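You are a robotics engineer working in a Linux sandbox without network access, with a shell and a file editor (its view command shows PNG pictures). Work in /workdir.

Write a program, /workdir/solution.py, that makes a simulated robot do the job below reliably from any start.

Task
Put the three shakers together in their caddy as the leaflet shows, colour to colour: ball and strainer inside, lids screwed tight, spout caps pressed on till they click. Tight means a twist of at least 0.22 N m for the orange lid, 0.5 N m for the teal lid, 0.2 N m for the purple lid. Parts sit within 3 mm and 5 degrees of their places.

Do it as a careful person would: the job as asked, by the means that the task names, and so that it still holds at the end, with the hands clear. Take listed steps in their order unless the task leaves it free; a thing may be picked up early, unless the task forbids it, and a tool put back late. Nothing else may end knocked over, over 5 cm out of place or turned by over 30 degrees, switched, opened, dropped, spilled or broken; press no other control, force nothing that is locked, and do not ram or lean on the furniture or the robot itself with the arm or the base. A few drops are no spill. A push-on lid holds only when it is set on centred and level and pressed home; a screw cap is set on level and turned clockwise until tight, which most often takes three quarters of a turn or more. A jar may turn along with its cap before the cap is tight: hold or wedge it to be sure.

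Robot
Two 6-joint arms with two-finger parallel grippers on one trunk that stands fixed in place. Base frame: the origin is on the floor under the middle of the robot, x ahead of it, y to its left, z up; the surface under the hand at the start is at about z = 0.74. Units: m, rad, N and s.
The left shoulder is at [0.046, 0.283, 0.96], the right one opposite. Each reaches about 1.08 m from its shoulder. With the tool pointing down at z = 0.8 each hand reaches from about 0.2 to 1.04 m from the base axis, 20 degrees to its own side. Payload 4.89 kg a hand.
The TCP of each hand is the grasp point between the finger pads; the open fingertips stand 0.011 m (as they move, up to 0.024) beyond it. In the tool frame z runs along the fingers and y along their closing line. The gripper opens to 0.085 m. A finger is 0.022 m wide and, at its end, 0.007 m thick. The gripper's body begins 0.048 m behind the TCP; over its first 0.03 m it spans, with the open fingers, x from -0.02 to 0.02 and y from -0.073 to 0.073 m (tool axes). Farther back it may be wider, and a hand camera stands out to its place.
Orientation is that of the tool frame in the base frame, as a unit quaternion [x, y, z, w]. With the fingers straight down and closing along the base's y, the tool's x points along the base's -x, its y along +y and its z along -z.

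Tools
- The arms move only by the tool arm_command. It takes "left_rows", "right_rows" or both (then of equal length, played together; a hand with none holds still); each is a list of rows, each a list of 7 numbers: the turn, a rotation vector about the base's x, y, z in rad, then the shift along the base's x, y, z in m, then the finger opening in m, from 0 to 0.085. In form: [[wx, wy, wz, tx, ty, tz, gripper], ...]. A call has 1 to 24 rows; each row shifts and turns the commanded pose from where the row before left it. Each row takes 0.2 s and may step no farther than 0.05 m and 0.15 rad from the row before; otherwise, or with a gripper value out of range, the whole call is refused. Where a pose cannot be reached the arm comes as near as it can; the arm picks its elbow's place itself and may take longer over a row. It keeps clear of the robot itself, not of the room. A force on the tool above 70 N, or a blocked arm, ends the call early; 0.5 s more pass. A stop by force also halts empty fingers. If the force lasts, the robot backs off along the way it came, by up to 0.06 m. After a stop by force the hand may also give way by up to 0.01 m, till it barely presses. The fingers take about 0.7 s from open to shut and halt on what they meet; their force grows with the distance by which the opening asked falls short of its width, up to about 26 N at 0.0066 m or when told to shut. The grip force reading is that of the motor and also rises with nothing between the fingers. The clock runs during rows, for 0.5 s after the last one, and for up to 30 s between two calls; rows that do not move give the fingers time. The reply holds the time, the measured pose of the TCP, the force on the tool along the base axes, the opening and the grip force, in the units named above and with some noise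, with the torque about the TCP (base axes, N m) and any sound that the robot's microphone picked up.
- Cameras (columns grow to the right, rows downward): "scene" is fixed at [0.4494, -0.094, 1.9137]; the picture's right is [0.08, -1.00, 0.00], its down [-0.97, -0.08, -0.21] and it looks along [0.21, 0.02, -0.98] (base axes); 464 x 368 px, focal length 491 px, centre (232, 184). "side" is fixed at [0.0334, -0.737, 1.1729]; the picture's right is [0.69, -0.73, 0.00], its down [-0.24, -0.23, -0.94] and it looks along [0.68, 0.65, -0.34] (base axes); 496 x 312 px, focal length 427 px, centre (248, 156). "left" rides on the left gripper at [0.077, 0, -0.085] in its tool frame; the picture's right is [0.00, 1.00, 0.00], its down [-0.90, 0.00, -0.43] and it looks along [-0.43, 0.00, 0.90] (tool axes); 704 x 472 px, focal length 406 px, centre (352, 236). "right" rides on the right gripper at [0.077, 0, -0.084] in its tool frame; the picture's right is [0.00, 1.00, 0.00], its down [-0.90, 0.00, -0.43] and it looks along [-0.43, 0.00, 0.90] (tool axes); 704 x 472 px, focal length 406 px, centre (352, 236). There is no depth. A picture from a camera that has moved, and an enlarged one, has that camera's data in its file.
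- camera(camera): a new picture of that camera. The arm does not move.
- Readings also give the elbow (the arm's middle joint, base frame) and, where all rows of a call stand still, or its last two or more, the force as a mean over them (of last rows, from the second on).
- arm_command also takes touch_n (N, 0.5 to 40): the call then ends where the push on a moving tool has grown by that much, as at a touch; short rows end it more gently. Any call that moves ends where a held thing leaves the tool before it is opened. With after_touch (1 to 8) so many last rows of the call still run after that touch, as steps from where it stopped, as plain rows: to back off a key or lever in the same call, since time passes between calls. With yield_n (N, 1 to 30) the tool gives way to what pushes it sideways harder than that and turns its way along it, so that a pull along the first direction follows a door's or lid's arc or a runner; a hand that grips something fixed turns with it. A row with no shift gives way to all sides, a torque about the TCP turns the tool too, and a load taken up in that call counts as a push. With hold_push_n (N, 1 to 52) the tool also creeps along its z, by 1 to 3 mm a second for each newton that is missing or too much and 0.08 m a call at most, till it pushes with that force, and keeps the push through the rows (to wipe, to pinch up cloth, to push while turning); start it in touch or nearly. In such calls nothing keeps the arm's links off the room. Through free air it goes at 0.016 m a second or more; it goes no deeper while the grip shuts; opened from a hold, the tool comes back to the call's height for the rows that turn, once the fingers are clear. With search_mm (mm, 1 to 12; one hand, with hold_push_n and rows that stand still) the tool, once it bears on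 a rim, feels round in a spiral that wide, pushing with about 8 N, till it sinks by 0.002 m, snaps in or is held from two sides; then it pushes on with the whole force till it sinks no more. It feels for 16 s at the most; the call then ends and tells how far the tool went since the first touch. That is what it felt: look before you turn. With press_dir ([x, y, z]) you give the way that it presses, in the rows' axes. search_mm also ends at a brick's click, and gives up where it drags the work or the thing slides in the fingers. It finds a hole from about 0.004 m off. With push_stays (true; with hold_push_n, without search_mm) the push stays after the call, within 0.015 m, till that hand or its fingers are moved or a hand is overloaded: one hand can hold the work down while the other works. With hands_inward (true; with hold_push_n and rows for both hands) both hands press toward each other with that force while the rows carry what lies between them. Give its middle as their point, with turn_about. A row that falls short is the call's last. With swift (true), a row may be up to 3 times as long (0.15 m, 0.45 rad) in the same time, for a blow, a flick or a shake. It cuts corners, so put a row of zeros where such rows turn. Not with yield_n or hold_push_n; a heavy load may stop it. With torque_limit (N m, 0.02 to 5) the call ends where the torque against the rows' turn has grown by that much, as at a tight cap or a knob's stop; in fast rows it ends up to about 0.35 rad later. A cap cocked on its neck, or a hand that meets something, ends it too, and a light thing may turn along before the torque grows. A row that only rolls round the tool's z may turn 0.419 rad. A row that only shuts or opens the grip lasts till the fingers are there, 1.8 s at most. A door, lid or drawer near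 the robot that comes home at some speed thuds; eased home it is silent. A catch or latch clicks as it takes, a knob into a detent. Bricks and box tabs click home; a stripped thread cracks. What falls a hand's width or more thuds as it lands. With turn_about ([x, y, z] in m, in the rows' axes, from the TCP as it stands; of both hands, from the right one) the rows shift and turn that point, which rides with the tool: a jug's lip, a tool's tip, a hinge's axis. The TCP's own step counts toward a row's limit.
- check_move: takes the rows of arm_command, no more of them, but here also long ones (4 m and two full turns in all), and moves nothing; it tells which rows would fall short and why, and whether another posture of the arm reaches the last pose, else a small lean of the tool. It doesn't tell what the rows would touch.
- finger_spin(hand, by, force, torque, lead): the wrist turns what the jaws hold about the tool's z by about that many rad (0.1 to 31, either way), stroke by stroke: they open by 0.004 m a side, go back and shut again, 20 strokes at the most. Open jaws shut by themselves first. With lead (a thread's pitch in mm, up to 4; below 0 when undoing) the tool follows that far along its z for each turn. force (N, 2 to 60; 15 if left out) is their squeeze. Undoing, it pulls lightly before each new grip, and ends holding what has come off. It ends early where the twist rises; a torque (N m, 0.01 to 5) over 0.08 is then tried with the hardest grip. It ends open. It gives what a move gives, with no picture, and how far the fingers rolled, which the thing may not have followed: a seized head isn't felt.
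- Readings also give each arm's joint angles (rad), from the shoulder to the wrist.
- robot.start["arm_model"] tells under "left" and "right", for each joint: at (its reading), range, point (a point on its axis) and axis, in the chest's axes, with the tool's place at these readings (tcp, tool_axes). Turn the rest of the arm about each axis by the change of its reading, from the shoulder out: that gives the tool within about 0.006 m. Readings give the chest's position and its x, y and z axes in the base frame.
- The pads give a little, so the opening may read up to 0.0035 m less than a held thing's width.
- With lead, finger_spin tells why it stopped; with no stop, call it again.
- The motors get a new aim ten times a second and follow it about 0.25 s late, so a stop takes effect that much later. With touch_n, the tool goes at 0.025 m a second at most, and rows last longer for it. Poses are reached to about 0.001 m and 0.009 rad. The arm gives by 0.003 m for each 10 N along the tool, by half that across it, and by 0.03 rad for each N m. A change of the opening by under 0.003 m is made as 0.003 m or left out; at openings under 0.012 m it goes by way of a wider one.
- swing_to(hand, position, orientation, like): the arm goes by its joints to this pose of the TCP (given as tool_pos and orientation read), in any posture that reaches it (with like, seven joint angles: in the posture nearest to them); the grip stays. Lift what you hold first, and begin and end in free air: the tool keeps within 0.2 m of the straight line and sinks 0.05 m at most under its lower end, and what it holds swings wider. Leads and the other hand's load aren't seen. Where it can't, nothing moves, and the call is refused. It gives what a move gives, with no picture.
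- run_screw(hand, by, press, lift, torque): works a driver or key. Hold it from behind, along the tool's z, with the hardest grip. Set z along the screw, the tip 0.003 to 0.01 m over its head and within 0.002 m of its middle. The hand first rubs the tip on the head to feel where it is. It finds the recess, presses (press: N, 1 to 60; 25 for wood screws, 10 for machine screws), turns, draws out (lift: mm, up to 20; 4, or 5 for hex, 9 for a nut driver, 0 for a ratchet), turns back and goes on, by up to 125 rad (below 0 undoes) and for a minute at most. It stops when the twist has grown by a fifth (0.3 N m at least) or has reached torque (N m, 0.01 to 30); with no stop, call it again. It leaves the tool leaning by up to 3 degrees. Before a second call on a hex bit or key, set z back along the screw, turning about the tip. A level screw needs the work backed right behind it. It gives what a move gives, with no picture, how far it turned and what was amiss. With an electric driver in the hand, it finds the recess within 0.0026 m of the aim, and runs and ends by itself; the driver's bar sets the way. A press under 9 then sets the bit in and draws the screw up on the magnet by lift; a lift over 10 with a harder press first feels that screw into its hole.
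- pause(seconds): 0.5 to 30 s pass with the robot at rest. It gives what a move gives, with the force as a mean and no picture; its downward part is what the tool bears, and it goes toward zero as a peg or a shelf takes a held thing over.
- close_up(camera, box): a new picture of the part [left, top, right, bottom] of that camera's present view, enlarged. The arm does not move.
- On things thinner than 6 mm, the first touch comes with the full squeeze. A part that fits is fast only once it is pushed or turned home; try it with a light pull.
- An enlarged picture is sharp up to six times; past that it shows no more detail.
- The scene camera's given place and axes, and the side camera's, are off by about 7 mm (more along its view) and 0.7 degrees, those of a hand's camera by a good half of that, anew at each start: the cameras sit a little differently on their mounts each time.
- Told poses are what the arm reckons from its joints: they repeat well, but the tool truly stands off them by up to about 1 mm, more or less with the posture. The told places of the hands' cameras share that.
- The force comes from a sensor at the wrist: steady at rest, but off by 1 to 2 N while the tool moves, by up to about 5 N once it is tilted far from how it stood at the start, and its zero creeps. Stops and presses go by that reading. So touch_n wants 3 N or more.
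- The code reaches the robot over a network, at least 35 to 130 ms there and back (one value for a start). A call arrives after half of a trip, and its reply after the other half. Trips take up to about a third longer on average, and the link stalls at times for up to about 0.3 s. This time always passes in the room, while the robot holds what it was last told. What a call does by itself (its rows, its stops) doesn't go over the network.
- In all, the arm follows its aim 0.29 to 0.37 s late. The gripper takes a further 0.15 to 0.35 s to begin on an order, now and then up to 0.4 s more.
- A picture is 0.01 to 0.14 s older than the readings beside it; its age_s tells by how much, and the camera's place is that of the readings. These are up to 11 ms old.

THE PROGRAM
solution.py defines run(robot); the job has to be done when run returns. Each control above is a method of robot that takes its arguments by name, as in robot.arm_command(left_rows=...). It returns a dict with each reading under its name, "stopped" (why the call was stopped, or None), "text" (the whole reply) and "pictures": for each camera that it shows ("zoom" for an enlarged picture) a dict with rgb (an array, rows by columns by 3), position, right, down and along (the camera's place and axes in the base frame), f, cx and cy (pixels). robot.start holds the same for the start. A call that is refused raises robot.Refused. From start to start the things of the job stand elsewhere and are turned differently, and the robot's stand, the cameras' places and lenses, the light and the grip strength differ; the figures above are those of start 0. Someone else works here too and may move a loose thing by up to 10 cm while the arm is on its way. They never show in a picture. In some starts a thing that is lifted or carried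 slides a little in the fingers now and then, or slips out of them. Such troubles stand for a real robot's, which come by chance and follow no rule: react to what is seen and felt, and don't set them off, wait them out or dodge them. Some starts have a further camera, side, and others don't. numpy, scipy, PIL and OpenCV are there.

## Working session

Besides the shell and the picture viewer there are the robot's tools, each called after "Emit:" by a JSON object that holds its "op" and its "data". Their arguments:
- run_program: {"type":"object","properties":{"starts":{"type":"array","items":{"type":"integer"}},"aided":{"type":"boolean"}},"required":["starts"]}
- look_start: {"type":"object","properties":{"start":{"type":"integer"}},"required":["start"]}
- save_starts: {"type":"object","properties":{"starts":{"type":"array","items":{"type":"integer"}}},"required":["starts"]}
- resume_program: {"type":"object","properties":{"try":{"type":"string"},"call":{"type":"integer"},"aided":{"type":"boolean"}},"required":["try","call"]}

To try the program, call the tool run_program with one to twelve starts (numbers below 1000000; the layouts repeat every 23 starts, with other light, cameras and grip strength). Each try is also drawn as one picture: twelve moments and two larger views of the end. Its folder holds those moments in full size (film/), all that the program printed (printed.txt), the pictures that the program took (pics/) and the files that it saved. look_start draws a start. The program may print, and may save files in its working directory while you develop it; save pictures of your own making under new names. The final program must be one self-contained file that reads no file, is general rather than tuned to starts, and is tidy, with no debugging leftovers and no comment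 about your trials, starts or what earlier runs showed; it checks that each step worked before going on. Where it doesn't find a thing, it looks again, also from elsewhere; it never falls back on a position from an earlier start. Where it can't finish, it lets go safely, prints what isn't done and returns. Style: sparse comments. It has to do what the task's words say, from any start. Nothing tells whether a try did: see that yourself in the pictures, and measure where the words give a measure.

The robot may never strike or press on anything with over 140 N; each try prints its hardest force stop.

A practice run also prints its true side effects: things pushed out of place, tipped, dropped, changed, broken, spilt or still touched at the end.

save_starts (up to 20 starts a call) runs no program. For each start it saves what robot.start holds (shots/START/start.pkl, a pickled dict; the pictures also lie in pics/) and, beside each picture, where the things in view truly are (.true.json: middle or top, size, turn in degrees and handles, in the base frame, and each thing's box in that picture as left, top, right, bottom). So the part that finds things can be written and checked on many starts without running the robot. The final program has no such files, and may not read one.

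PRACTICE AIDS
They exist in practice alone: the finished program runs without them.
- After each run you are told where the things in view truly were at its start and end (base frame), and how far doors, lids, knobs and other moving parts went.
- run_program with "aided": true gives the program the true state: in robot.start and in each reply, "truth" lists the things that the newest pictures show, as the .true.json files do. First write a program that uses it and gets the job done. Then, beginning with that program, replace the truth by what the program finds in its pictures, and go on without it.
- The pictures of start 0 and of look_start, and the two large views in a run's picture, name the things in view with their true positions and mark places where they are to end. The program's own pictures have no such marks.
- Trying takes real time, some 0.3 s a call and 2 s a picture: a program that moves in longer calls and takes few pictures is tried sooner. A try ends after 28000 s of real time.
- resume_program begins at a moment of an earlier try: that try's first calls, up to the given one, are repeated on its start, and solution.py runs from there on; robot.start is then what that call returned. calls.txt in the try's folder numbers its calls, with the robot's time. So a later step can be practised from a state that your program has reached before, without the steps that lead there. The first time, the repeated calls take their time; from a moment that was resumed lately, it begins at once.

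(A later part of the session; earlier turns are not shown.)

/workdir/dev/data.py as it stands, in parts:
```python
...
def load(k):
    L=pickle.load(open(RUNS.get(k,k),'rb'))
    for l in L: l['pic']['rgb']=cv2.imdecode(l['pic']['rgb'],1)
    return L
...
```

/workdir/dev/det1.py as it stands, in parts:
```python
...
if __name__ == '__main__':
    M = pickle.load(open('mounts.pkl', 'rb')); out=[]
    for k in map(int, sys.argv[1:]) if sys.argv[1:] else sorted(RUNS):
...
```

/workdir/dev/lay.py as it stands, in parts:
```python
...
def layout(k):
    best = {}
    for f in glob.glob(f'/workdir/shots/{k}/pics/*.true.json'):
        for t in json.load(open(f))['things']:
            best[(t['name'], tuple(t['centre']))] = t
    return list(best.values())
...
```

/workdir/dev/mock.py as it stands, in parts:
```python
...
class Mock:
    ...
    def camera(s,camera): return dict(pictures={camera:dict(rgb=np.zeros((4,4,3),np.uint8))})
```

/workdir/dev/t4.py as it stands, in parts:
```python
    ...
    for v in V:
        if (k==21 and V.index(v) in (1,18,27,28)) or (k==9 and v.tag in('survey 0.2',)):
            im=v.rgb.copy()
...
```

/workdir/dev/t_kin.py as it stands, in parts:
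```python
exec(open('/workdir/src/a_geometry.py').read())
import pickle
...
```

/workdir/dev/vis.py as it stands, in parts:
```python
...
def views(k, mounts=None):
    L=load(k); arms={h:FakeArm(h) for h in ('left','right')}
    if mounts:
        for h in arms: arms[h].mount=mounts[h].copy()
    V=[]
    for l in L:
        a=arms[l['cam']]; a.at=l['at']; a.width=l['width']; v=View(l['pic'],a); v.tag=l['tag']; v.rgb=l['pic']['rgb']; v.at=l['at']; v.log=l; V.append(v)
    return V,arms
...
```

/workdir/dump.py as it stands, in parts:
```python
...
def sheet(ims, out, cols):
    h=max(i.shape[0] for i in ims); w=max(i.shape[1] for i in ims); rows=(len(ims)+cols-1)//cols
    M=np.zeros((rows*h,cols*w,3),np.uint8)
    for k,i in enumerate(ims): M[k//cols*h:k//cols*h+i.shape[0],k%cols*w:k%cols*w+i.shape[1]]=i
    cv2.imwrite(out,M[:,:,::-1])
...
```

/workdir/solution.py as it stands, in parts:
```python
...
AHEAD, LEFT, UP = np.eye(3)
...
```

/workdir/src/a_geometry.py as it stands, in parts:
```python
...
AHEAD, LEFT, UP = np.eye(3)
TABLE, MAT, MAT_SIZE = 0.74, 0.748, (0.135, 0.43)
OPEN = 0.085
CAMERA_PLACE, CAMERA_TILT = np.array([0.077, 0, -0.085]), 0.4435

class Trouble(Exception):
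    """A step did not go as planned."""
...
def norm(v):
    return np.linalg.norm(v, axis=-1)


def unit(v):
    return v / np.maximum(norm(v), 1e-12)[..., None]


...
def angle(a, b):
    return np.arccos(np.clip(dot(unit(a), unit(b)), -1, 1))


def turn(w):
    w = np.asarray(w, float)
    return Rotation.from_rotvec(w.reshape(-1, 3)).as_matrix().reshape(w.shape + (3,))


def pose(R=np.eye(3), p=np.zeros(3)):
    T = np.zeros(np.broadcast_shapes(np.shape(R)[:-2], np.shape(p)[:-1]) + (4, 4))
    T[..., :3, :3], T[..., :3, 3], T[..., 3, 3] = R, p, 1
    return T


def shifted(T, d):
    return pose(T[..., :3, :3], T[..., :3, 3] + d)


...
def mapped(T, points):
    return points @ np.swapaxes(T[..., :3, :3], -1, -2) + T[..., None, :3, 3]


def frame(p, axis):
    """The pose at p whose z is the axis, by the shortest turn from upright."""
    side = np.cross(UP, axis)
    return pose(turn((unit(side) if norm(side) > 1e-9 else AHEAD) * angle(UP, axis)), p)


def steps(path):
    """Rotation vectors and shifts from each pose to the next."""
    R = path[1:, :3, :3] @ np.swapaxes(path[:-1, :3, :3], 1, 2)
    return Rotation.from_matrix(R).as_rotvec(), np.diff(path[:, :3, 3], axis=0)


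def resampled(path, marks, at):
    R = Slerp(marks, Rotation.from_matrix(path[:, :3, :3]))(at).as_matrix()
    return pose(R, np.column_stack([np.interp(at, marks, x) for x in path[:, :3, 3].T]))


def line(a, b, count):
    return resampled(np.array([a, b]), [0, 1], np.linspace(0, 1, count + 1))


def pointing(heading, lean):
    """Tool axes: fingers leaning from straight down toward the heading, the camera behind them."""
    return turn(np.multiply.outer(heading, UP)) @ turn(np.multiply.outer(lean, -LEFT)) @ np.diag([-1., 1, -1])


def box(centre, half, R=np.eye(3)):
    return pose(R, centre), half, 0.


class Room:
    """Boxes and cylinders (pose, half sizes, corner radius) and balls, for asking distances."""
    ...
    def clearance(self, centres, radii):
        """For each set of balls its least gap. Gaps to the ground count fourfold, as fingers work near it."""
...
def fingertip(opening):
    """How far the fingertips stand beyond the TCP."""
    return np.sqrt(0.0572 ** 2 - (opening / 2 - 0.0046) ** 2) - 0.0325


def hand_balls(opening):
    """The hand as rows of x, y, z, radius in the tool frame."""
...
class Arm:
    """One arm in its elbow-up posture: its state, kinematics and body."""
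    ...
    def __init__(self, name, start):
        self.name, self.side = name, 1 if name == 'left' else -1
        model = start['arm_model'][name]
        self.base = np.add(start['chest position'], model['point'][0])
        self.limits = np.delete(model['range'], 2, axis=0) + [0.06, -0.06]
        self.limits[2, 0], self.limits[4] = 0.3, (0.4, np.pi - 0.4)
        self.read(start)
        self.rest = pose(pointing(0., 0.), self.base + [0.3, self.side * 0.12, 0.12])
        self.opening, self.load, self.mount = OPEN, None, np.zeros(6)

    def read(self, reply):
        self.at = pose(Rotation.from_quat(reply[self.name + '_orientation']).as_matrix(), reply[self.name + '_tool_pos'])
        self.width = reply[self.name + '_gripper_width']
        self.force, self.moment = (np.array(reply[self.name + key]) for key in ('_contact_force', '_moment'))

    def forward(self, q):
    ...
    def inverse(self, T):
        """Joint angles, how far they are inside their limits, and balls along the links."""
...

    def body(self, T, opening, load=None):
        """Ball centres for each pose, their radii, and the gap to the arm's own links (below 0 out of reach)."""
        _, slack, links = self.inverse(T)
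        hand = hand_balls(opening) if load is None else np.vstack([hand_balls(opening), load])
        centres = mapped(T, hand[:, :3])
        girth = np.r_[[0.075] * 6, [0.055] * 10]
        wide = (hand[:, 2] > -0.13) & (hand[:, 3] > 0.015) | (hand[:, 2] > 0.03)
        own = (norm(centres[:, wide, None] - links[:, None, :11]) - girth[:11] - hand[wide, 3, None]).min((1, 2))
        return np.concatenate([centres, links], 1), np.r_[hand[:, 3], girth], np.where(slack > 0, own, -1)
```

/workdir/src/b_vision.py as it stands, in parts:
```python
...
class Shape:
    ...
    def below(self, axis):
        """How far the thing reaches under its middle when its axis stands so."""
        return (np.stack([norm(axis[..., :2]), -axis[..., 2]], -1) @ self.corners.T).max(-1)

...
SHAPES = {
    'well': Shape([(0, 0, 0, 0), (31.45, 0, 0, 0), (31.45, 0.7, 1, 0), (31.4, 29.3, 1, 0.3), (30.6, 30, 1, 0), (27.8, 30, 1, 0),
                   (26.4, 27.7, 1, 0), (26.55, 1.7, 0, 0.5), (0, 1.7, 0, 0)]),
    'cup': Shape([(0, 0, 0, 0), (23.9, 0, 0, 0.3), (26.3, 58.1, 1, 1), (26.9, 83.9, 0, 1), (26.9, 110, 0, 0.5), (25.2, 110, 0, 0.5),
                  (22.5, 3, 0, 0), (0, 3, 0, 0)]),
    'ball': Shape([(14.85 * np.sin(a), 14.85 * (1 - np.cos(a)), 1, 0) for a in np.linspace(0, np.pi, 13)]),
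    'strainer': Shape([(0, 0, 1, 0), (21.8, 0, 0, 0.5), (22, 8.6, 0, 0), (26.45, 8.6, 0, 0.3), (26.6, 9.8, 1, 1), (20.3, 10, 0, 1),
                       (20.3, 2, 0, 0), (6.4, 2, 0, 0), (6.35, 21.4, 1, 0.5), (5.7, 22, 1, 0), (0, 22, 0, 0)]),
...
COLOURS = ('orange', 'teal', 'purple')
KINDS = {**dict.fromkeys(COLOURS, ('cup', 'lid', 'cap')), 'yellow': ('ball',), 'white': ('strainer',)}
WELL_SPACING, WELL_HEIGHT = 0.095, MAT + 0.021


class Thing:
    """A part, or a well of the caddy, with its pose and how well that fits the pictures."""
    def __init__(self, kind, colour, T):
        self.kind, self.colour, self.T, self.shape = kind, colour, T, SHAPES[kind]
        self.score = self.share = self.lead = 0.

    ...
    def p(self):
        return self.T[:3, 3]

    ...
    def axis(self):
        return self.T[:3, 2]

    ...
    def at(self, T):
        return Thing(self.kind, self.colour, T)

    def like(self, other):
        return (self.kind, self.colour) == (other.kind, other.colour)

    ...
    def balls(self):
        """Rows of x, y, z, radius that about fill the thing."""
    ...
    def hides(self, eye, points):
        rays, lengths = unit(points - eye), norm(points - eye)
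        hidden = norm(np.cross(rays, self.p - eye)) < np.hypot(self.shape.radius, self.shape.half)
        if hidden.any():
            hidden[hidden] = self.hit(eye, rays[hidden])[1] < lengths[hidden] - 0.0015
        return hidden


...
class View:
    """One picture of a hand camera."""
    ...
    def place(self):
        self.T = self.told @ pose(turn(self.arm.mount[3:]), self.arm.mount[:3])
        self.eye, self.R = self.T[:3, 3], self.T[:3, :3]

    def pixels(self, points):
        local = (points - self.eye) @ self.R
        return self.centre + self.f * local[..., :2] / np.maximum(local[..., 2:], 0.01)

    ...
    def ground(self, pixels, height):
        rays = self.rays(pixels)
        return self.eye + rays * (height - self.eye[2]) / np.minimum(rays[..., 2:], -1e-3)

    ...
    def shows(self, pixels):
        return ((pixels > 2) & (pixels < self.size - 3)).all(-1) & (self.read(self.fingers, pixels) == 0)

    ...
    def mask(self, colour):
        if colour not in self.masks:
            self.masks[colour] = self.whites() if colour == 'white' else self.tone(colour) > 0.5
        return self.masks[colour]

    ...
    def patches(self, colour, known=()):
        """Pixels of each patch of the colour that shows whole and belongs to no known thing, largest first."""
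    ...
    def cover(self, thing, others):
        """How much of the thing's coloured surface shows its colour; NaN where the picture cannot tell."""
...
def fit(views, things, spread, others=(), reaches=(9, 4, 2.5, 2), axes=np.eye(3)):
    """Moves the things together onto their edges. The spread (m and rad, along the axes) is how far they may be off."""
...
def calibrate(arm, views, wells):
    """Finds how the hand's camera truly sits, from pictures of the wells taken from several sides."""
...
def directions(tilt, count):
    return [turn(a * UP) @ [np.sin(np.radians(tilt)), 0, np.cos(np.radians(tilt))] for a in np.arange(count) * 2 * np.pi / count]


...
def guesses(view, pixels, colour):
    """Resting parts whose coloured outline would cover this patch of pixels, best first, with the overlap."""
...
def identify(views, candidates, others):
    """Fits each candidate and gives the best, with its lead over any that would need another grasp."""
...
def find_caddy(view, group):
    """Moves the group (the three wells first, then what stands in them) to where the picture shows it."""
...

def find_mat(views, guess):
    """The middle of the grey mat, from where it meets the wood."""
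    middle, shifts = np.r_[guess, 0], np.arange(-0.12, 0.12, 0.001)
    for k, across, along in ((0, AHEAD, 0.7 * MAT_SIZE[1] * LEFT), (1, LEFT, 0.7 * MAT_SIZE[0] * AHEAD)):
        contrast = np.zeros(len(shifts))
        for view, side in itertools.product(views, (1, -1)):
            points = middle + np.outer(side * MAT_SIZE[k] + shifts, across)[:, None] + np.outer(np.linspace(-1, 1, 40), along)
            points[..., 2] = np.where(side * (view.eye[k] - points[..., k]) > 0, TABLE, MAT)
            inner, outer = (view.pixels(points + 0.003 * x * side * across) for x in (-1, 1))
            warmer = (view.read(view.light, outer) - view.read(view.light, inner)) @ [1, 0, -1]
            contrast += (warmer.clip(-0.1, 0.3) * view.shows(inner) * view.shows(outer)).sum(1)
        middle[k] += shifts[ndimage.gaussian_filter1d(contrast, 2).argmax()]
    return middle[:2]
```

View /workdir/tmp/a.png

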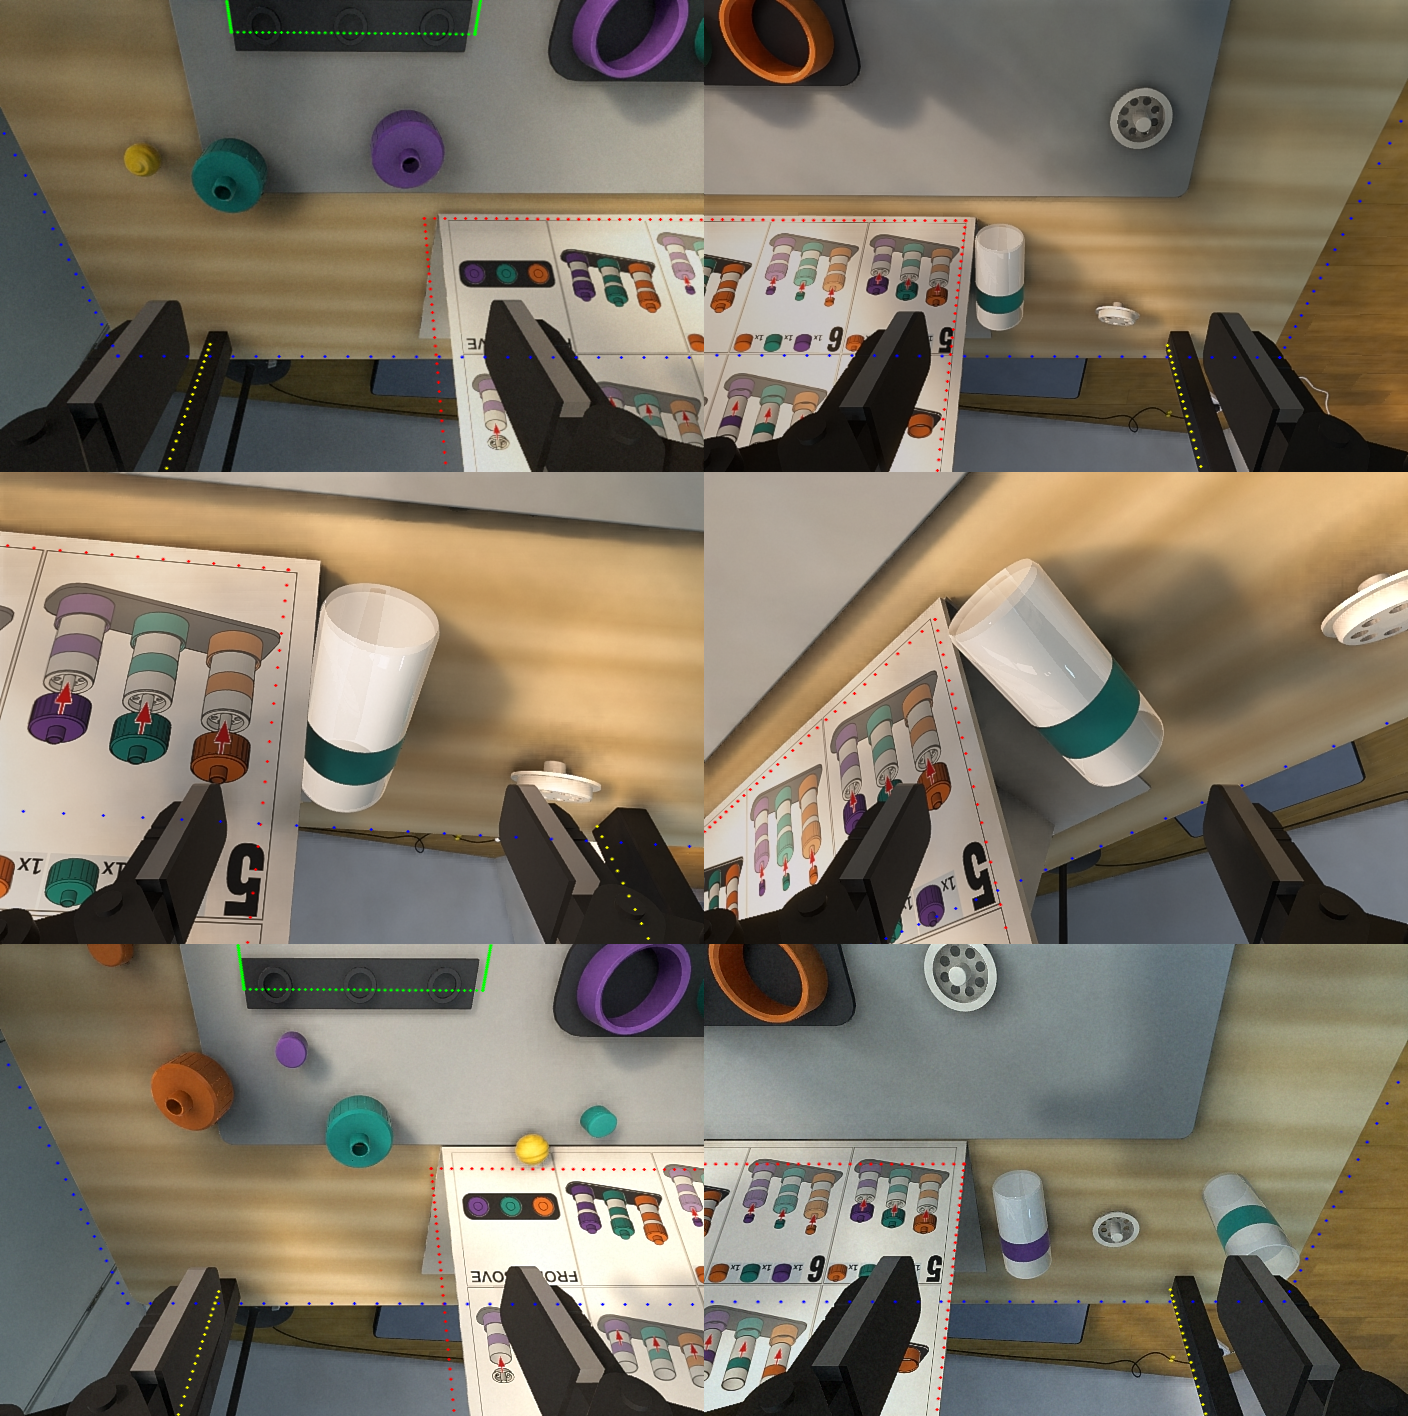

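```bash
cd /workdir/dev && cat > t5.py <<'EOF'
from det1 import *
from scipy.optimize import minimize
M = pickle.load(open('mounts.pkl', 'rb'))
ims=[]
def edges(x,st):
    x0,y0,yaw,w,tilt,z0=x; R=turn(yaw*UP); o=st+[x0,y0,z0]; up=R@[np.sin(tilt),0,np.cos(tilt)]; y=R@LEFT; s=np.linspace(0.01,.25,50)[:,None]; u=np.linspace(-1,1,80)[:,None]
    return np.vstack([o+u*w*y,o+w*y+s*up,o-w*y+s*up]),np.vstack([np.tile(-up,(80,1)),np.tile(y,(50,1)),np.tile(-y,(50,1))])
def score(x,st,V,d):
    P,N=edges(x,st); tot=0
    for v in V:
        i,o=v.pixels(P-d*N),v.pixels(P+d*N); ok=v.shows(i)&v.shows(o)
        if ok.any():
            f=lambda p: cv2.remap(v.blue,p[ok][None].astype(np.float32),None,cv2.INTER_LINEAR)[0]
            tot+=np.tanh((f(i)-f(o))/.4).sum()
    return tot
for k in sorted(RUNS):
    V,arms=views(k,M[k]); T=layout(k); c=np.array([t for t in T if 'caddy' in t['name']][0]['centre'])*[1,1,0]
    st=np.r_[find_mat(V,c[:2]),0]; U=[v for v in V if v.tag.split()[0] in ('first','survey','cal')]
    for v in U: v.blue=np.ascontiguousarray(v.light[...,2])
    x=np.array([.16,0,0,.21,.5,.742])
    for it in range(2):
      for j,rg in ((0,np.arange(.1,.22,.002)),(1,np.arange(-.05,.05,.002))):
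        sc=[]
        for a in rg: x[j]=a; sc.append(score(x,st,U,.004))
        x[j]=rg[np.argmax(sc)]
    S=np.array([.004,.004,.02,.004,.04,.004])
    for d in (.004,.002,.0015):
        r=minimize(lambda u:-score(x+u*S,st,U,d),np.zeros(6),method='Nelder-Mead',options=dict(initial_simplex=np.vstack([np.zeros(6),np.eye(6)]),maxfev=500)); x=x+r.x*S
    print(k,st[:2].round(3),x.round(4),round(-r.fun))
    for v in V:
        if v.tag=='survey 0.2':
            im=v.rgb.copy()
            for u in v.pixels(edges(x,st)[0]): cv2.circle(im,tuple(int(a*8) for a in u.clip(-999,999)),12,(255,0,0),-1,cv2.LINE_AA,3)
            im=im[140:,380:] if v.arm.name=='right' else im[140:,:324]
            cv2.putText(im:=np.ascontiguousarray(im),str(k),(3,14),0,.5,(255,0,0)); ims.append(cv2.resize(im,None,fx=.8,fy=.8,interpolation=cv2.INTER_AREA))
sheet(ims,'/workdir/tmp/a.png',6)
EOF
python t5.py
```

```text
0 [ 0.76  -0.021] [ 0.1727 -0.0052 -0.0035  0.2091  0.5474  0.7439] 593
1 [0.66  0.029] [ 0.1674  0.0186 -0.0988  0.2094  0.5182  0.745 ] 656
4 [ 0.609 -0.07 ] [ 0.1627  0.0108 -0.0167  0.2104  0.5271  0.7442] 704
5 [0.71  0.031] [ 0.157   0.0159 -0.0152  0.2098  0.5334  0.7446] 648
6 [ 0.61  -0.021] [ 0.1561 -0.0057 -0.0699  0.2102  0.5264  0.7439] 686
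9 [0.61 0.03] [ 0.1391 -0.0001  0.0047  0.2105  0.528   0.7451] 549
10 [ 0.61 -0.17] [0.1739 0.0249 0.     0.2105 0.5215 0.7459] 540
11 [ 0.71 -0.02] [ 0.1681 -0.0066 -0.1121  0.2103  0.5308  0.7452] 599
14 [ 0.61  -0.121] [ 0.1523 -0.0048 -0.0652  0.2095  0.5152  0.7452] 658
17 [ 0.61 -0.07] [ 0.1755 -0.0241  0.0525  0.21    0.5325  0.7456] 616
18 [ 0.661 -0.02 ] [ 0.1726  0.025  -0.0478  0.2105  0.535   0.7453] 475
21 [ 0.66  -0.121] [0.1606 0.0054 0.002  0.2095 0.5371 0.7445] 717
```

View /workdir/tmp/a.png

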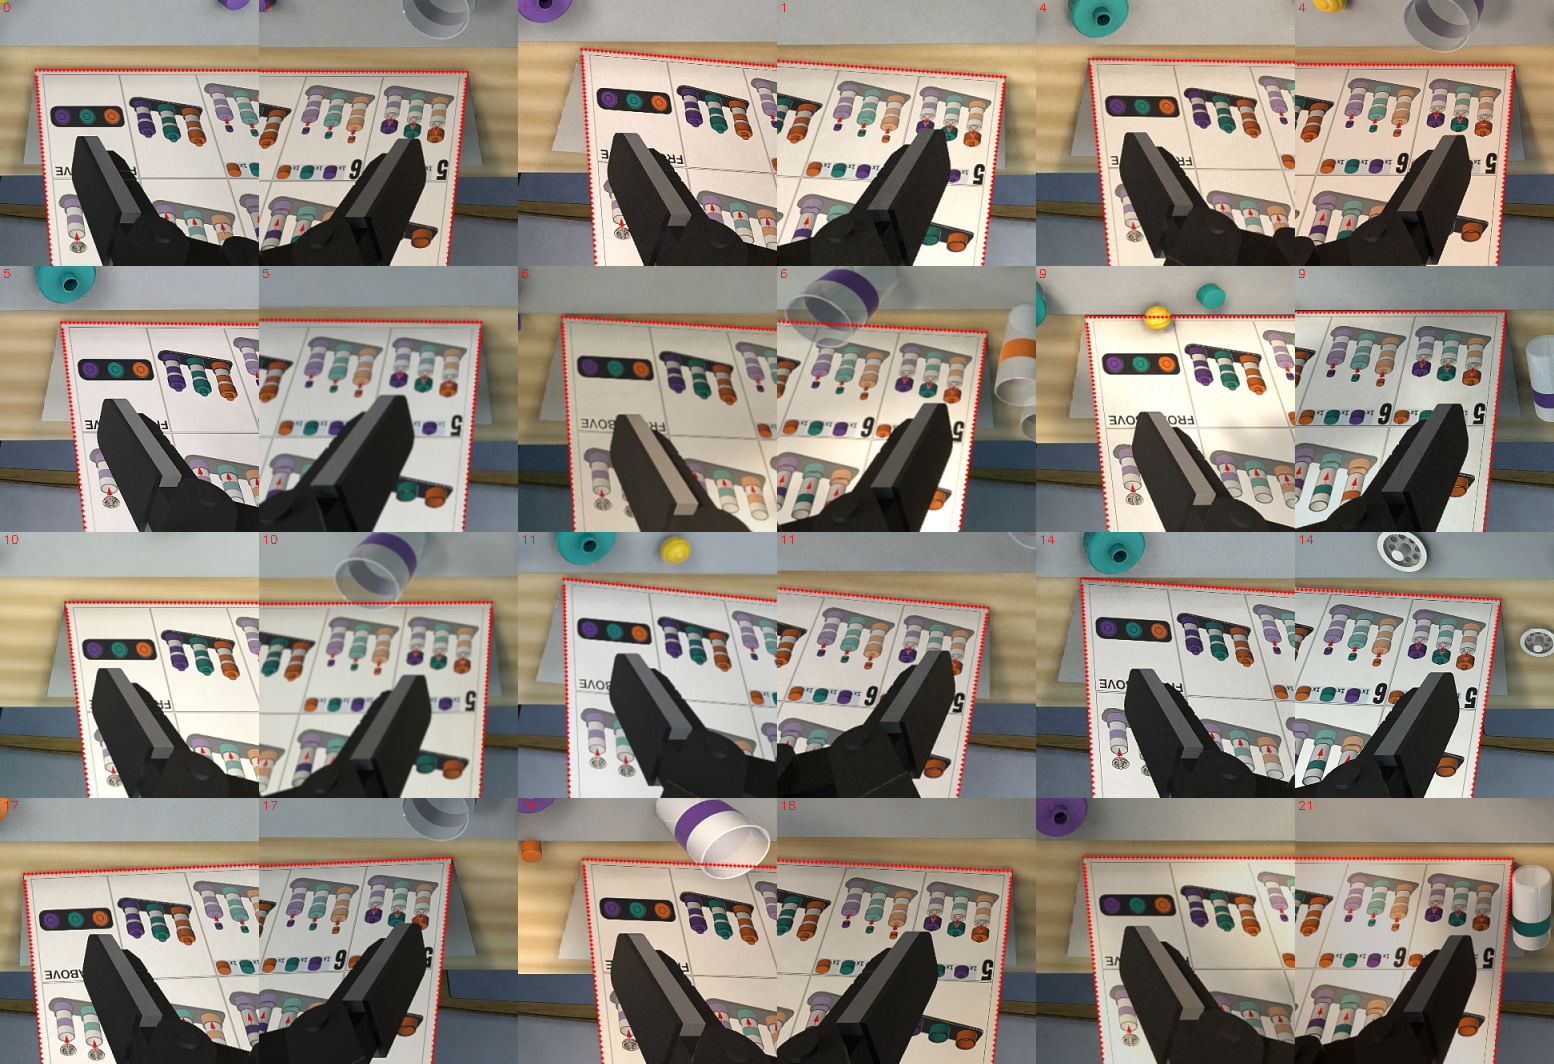

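```bash
cd /workdir && python - <<'EOF'
s = open('src/b_vision.py').read()
s = s[:s.index("def find_mat")] + '''def find_outline(views, T, sides, shade, reach):
    """Shifts and turns T on the table until the pictures show a step of this shade across its sides (from, to, outward)."""
    points = np.vstack([np.linspace(a, b, 30) for a, b, _ in sides])
    outward = np.repeat([0.002 * out for _, _, out in sides], 30, axis=0)
    for x, y, yaw in ((reach, 0, 0.15), (0, reach, 0), (0.006, 0, 0.015), (0, 0.006, 0)):
        grid = np.meshgrid(*(np.linspace(-a, a, 1 + 2 * int(a / b)) for a, b in ((x, 0.002), (y, 0.001), (yaw, min(yaw / 5, 0.01) + 1e-9))))
        x, y, yaw = (a.reshape(-1, 1) for a in grid)
        trials, contrast = T @ pose(turn(yaw * UP), x * AHEAD + y * LEFT), 0
        for view in views:
            inner, outer = (view.pixels(mapped(trials, points + k * outward)) for k in (-1, 1))
            step = (view.read(view.light, outer) - view.read(view.light, inner)) @ shade
            contrast += (step.clip(-0.1, 0.3) * view.shows(inner) * view.shows(outer)).sum(1)
        T = trials[np.argmax(contrast)]
    return T


def find_mat(views, guess):
    x, y = MAT_SIZE
    sides = [((-x, -y, TABLE), (-x, y, TABLE), -AHEAD), ((x, -y, MAT), (x, y, MAT), AHEAD)]
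    return find_outline(views, guess, sides + [((-x, k * y, MAT), (x, k * y, MAT), k * LEFT) for k in (1, -1)], [1, 0, -1], 0.12)


def find_leaflet(views, guess):
    foot, up = UP * LEAFLET_FOOT, turn(LEAFLET_LEAN * LEFT) @ UP
    ends = [foot + k * LEAFLET_SIZE[0] * LEFT for k in (1, -1)]
    sides = [(foot, end, -up) for end in ends] + [(end, end + 0.25 * up, unit(end - foot)) for end in ends]
    return find_outline(views, guess, sides, [0, 0, -1], 0.06)
'''
open('src/b_vision.py', 'w').write(s)
s = open('src/a_geometry.py').read()
s = s.replace("OPEN = 0.085\n", "LEAFLET_SIZE, LEAFLET_FOOT, LEAFLET_LEAN = (0.21, 0.149), 0.745, 0.525\nOPEN = 0.085\n")
s = s.replace("self.opening, self.load, self.mount = OPEN, None, np.zeros(6)", "self.opening, self.held, self.mount = OPEN, None, np.zeros(6)")
open('src/a_geometry.py', 'w').write(s)
EOF
cd dev && cat > t2.py <<'EOF'
from det1 import *
import time
M = pickle.load(open('mounts.pkl', 'rb'))
for k in sorted(RUNS):
    V,arms=views(k,M[k]); T=layout(k); c=np.array([t for t in T if 'caddy' in t['name']][0]['centre'])*[1,1,0]
    U=[v for v in V if v.tag.split()[0] in ('first','survey')]
    t0=time.time(); m=find_mat(U,pose(p=c+np.r_[np.random.uniform(-.07,.07,2),0])); l=find_leaflet(U,shifted(m,.16*AHEAD))
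    print(k,'mat',((m[:3,3]-c)[:2]*1000).round(1),round(m[1,0],3),'leaflet',(l-m)[:2,3].round(4),round(l[1,0],3),f'{time.time()-t0:.2f}s')
EOF
python t2.py
```

```text
0 mat [15.  -0.1] 0.0 leaflet [ 0.172 -0.005] 0.0 0.93s
1 mat [15.3 -0.8] 0.0 leaflet [0.1678 0.0189] -0.096 0.93s
4 mat [13.5 -0.5] 0.004 leaflet [0.1622 0.011 ] -0.018 0.81s
5 mat [15.3  0.5] 0.0 leaflet [0.1564 0.016 ] -0.014 0.79s
6 mat [15.4 -0.4] 0.0 leaflet [ 0.1535 -0.006 ] -0.067 1.02s
9 mat [15.8  0.2] 0.004 leaflet [ 0.138  -0.0001] 0.004 0.72s
10 mat [14.7 -1.3] 0.0 leaflet [0.174 0.026] 0.0 0.93s
11 mat [15.5 -0.7] -0.004 leaflet [ 0.1673 -0.006 ] -0.111 0.92s
14 mat [15.7 -1.2] 0.004 leaflet [ 0.1517 -0.005 ] -0.06 0.80s
17 mat [15.3 -0.4] 0.0 leaflet [ 0.175 -0.024] 0.054 0.68s
18 mat [16.4 -0.3] 0.0 leaflet [0.1731 0.025 ] -0.043 0.68s
21 mat [15.2 -1.4] 0.0 leaflet [0.158 0.006] 0.0 1.51s
```

```bash
cd /workdir && cat > src/c_motion.py <<'EOF'


# ---------------------------------------------------------------- moving

def furniture(mat, leaflet):
    """Grounds and solids of the work station: table, mat, ball rest; shelf, its legs, the leaflet and its stand."""
    grounds = [box([0, 0, TABLE - 0.1], (3, 3, 0.1))]
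    if mat is None:
        return grounds, []
    grounds += [box([0, 0, TABLE], (*MAT_SIZE, MAT - TABLE), mat), box([-0.015, -0.297, MAT], (0.02, 0.088, 0.006), mat)]
    solids = [box([0.415, -0.025, 1.74], (0.25, 0.5, 0.5), mat), *(box([0.37, y, 1], (0.035, 0.03, 0.3), mat) for y in (0.455, -0.47))]
    (wide, high), card = LEAFLET_SIZE, leaflet @ CARD
    return grounds, solids + [box([0.002, 0, high], (0.002, wide, high), card), box([0.06, 0, high], (0.06, wide - 0.02, high), card)]


class Mover:
    """Moves the arms on paths that keep clear of everything known."""

    def __init__(self, robot):
        self.robot = robot
        self.left, self.right = self.arms = [Arm(name, robot.start) for name in ('left', 'right')]
        self.mat = self.leaflet = None
        self.shakers, self.loose = {}, []

    @property
    def caddy(self):
        """The three wells, then the parts in them."""
        return [shaker[kind] for kind in SHAPES for shaker in self.shakers.values() if kind in shaker]

    @property
    def things(self):
        return self.caddy + self.loose

    def other(self, arm):
        return self.left if arm is self.right else self.right

    def room(self, arm, without=(), alone=True):
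        grounds, solids = furniture(self.mat, self.leaflet)
        solids += [solid for thing in self.things if thing not in without for solid in thing.solids()]
        if self.shakers:
            grounds.append(box(-0.018 * UP, (0.042, 0.14, 0.003), self.caddy[1].T))
        other = self.other(arm)
        centres, radii, _ = other.body((other.rest if alone else other.at)[None], other.width)
        return Room(grounds, solids, (centres[0], radii))

    def gaps(self, arm, poses, room, opening, loaded=False):
        """The least gap at each pose."""
        centres, radii, own = arm.body(poses.reshape(-1, 4, 4), opening, loaded)
        return np.minimum(room.clearance(centres, radii), own).reshape(poses.shape[:-2])

    def call(self, control, **arguments):
        reply = getattr(self.robot, control)(**arguments)
        for arm in self.arms:
            arm.read(reply)
        return reply

    def command(self, arm, rows, **options):
        rows = np.column_stack([rows, np.full(len(rows), arm.opening)])
        for part in np.array_split(rows, -(-len(rows) // 24)):
            reply = self.call('arm_command', **{arm.name + '_rows': part.tolist()}, **options)
            if reply['stopped']:
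                break
        return reply

    def follow(self, arm, path, speed, **options):
        path = np.concatenate([arm.at[None], np.reshape(path, (-1, 4, 4))])
        turns, shifts = steps(path)
        times = np.r_[0, np.cumsum(np.maximum(norm(shifts) / speed, norm(turns) / 0.72) + 1e-6)]
        rows = np.hstack(steps(resampled(path, times, np.linspace(0, times[-1], 2 + int(times[-1] / 0.2)))))
        return self.command(arm, np.vstack([rows, np.zeros(6)]), **options)

    def move(self, arm, path, speed=0.1):
        self.check(arm, self.follow(arm, path, speed)['stopped'])

    def feel(self, arm, goal, force=5., speed=0.025):
        """Goes straight for the goal and tells whether a touch ended the move."""
        stopped = self.follow(arm, goal, speed, touch_n=force)['stopped']
        touched = bool(stopped) and 'changed by' in stopped
        self.check(arm, not touched and stopped)
        return touched

    def check(self, arm, stopped):
        if stopped:
            raise Trouble(f'the {arm.name} arm {stopped}')
        if arm.held and arm.width < 0.006:
            raise Trouble(f'the {arm.held} has left the hand')

    def grip(self, arm, opening):
        arm.opening = float(np.clip(opening, 0, OPEN))
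        if abs(arm.opening - arm.width) > 0.002:
            self.command(arm, np.zeros((1, 6)))

    def route(self, arm, goal):
        """The cheapest path that rises or draws back, crosses over, and comes in again; with its gaps."""
        room, opening = self.room(arm, alone=False), max(arm.opening, arm.width)
        ends = np.array([arm.at, goal])
        least = np.minimum(0.005, self.gaps(arm, ends, room, opening, True) - 0.002)

        def rate(path, least):
            gap = self.gaps(arm, path, room, opening, True)
            turns, shifts = steps(path)
            weight = 1 + 2 * (arm.lowest(path) < OVERHEAD) + 30 * np.clip(1 - gap / 0.04, 0, None) ** 2
            cost = (norm(shifts) + 0.2 * norm(turns)) @ (weight[1:] + weight[:-1]) / 2
            return (cost if gap.min() > least else np.inf), path, gap

        offsets = [np.array([-back, 0, up]) for back in (0, 0.07, 0.15, 0.26) for up in (0, 0.04, 0.1, 0.17)]
        outs, ins = ([rate(line(T, shifted(T, d), 1 + int(norm(d) / 0.015)), gap) for d in offsets] for T, gap in zip(ends, least))
        pairs = [(a[0] + b[0] + norm(a[1][-1, :3, 3] - b[1][-1, :3, 3]), a, b) for a in outs for b in ins]
        best, found = np.inf, None
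        for bound, a, b in sorted(pairs, key=lambda pair: pair[0]):
            if bound >= best:
                break
            q = arm.inverse(np.array([a[1][-1], b[1][-1]]))[0]
            count = 3 + int(abs(q[1] - q[0]) @ [30, 25, 20, 10, 10, 5])
            cost, path, gap = rate(arm.forward(np.linspace(*q, count)), 0.005)
            if a[0] + cost + b[0] < best:
                best = a[0] + cost + b[0]
                found = np.concatenate([a[1][1:], path[1:-1], b[1][::-1]]), np.r_[a[2][1:], gap[1:-1], b[2][::-1]]
        if found is None:
            raise Trouble(f'no free path for the {arm.name} arm')
        return found

    def travel(self, arm, goal, alone=True):
        if alone:
            self.park(self.other(arm))
        path, gap = self.route(arm, goal)
        self.move(arm, path, np.clip(0.05 + 5 * gap, 0.06, 0.24))

    def park(self, arm):
        if norm(arm.at[:3, 3] - arm.rest[:3, 3]) > 0.02:
            self.travel(arm, arm.rest, alone=False)

    def withdraw(self, arm, by=0.06):
        self.move(arm, shifted(arm.at, -by * arm.at[:3, 2]))

    def viewpoint(self, arm, target, distance, heading, pitch, floor=0.):
        """A free hand pose that aims the camera at the target from about the wished direction (degrees)."""
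        swings, dips, backs = (x.ravel() for x in np.meshgrid([0, 20, -20, 45, -45, 75, -75], [0, 12, -12, 24], [0, 0.05, 0.12]))
        R = pointing(np.radians(heading + swings), np.radians(pitch + dips) - CAMERA_TILT)
        along = R @ [-np.sin(CAMERA_TILT), 0, np.cos(CAMERA_TILT)]
        T = pose(R, target - (distance + backs)[:, None] * along - R @ CAMERA_PLACE)
        gap = self.gaps(arm, T, self.room(arm), arm.width if arm.held else OPEN, True)
        eyes = T[:, :3, 3] + R @ CAMERA_PLACE
        blocked = [sum(thing.hides(eye, target[None])[0] for thing in self.things if norm((thing.p - target)[:2]) > 0.02) for eye in eyes]
        cost = abs(swings) / 60 + abs(dips) / 30 + 8 * backs + 20 * np.clip(0.04 - gap, 0, None) + blocked
        cost[(gap < 0.012) | (arm.lowest(T) < floor)] = np.inf
        return T[cost.argmin()] if cost.min() < np.inf else None
EOF
python - <<'EOF'
s = open('src/a_geometry.py').read()
s = s.replace('''def box(centre, half, R=np.eye(3)):
    return pose(R, centre), half, 0.
''', '''def box(centre, half, T=np.eye(4)):
    return T @ pose(p=centre), half, 0.
''')
s = s.replace("LEAFLET_SIZE, LEAFLET_FOOT, LEAFLET_LEAN = (0.21, 0.149), 0.745, 0.525\nOPEN = 0.085\n", "LEAFLET_SIZE = 0.21, 0.149\nOVERHEAD = 0.88\nOPEN = 0.085\n")
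s = s.replace('''    def body(self, T, opening, load=None):
        """Ball centres for each pose, their radii, and the gap to the arm's own links (below 0 out of reach)."""
        _, slack, links = self.inverse(T)
        hand = hand_balls(opening) if load is None else np.vstack([hand_balls(opening), load])
''', '''    def hand(self, opening, loaded):
        return np.vstack([hand_balls(opening), self.held.balls()]) if loaded and self.held else hand_balls(opening)

    def lowest(self, T):
        hand = self.hand(self.width, True)
        return (mapped(T, hand[:, :3])[..., 2] - hand[:, 3]).min(-1)

    def body(self, T, opening, loaded=False):
        """Ball centres for each pose, their radii, and the gap to the arm's own links (below 0 out of reach)."""
        _, slack, links = self.inverse(T)
        hand = self.hand(opening, loaded)
''')
open('src/a_geometry.py', 'w').write(s)
s = open('src/b_vision.py').read()
s = s.replace('''    foot, up = UP * LEAFLET_FOOT, turn(LEAFLET_LEAN * LEFT) @ UP
''', '''    foot, up = CARD[:3, 3], CARD[:3, 2]
''')
s = s.replace("WELL_SPACING, WELL_HEIGHT = 0.095, MAT + 0.021\n", "WELL_SPACING, WELL_HEIGHT = 0.095, MAT + 0.021\nCARD = pose(turn(0.525 * LEFT), (TABLE + 0.005) * UP)\n")
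open('src/b_vision.py', 'w').write(s)
EOF
cat > src/d_watch.py <<'EOF'


# ---------------------------------------------------------------- keeping track

PARTS = ('cup', 'ball', 'strainer', 'lid', 'cap')
PLAIN = {'ball': 'yellow', 'strainer': 'white'}
SURE = 0.55


class Watcher(Mover):
    """Finds the caddy and the loose parts, and notices when they have moved."""

    def __init__(self, robot):
        super().__init__(robot)
        self.absent, self.last_seen = set(), None

    def photo(self, arm):
        return View(self.robot.camera(camera=arm.name)['pictures'][arm.name], arm)

    def look(self, arm, target, distance, heading, pitch, floor=0.):
        goal = self.viewpoint(arm, np.array(target), distance, heading, pitch, floor)
        if goal is None:
            return None
        self.travel(arm, goal)
        if not arm.held:
            self.grip(arm, OPEN)
        return self.photo(arm)

    def looks(self, arm, target, directions, floor=0.):
        """Views of the target from those of the directions (distance, heading, pitch) that the hand can reach."""
        return filter(None, (self.look(arm, target, *direction, floor) for direction in directions))

    def on_mat(self, x, y):
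        return mapped(self.mat, np.array([[x, y, MAT]]))[0]

    def locate_caddy(self, arm):
        group = self.caddy or [Thing('well', colour, pose(p=[0, WELL_SPACING * (1 - i), WELL_HEIGHT])) for i, colour in enumerate(COLOURS)]
        first = self.caddy[1].p if self.shakers else np.array([0.65, 0, MAT])
        for pitch, shift in itertools.product((30, 15), ((0, 0), (0, -0.2), (0, 0.2), (0.12, 0), (-0.15, 0))):
            view = self.look(arm, first + [*shift, 0], 0.45, 0, pitch, OVERHEAD)
            if view and find_caddy(view, group):
                self.shakers = self.shakers or {well.colour: {'well': well} for well in group}
                return view
        raise Trouble('the caddy is not to be seen')

    def follow_caddy(self, view, others=()):
        """Puts the caddy where this view shows it, if it is about where it was."""
        trial = [thing.at(thing.T) for thing in self.caddy]
        if fit([view], trial, (0.004, 0.004, 1e-4, 1e-4, 1e-4, 0.02), [*others, *self.loose]) < 0.45:
            return False
        for thing, found in zip(self.caddy, trial):
            thing.T = pose(found.T[:3, :3], [*found.p[:2], thing.p[2]])
        return True

    def survey(self):
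        views = [self.locate_caddy(self.right)]
        self.mat = pose(p=self.caddy[1].p * [1, 1, 0])
        self.leaflet = shifted(self.mat, 0.15 * AHEAD)
        for arm in (self.right, self.left):
            for _ in range(3):
                sides = list(self.looks(arm, self.caddy[1].p + 0.015 * UP, ((0.27, 0, 45), (0.26, -80, 25), (0.24, 0, 10), (0.26, 80, 25)), OVERHEAD))
                if len(sides) > 2 and calibrate(arm, sides, self.caddy) > 0.4:
                    break
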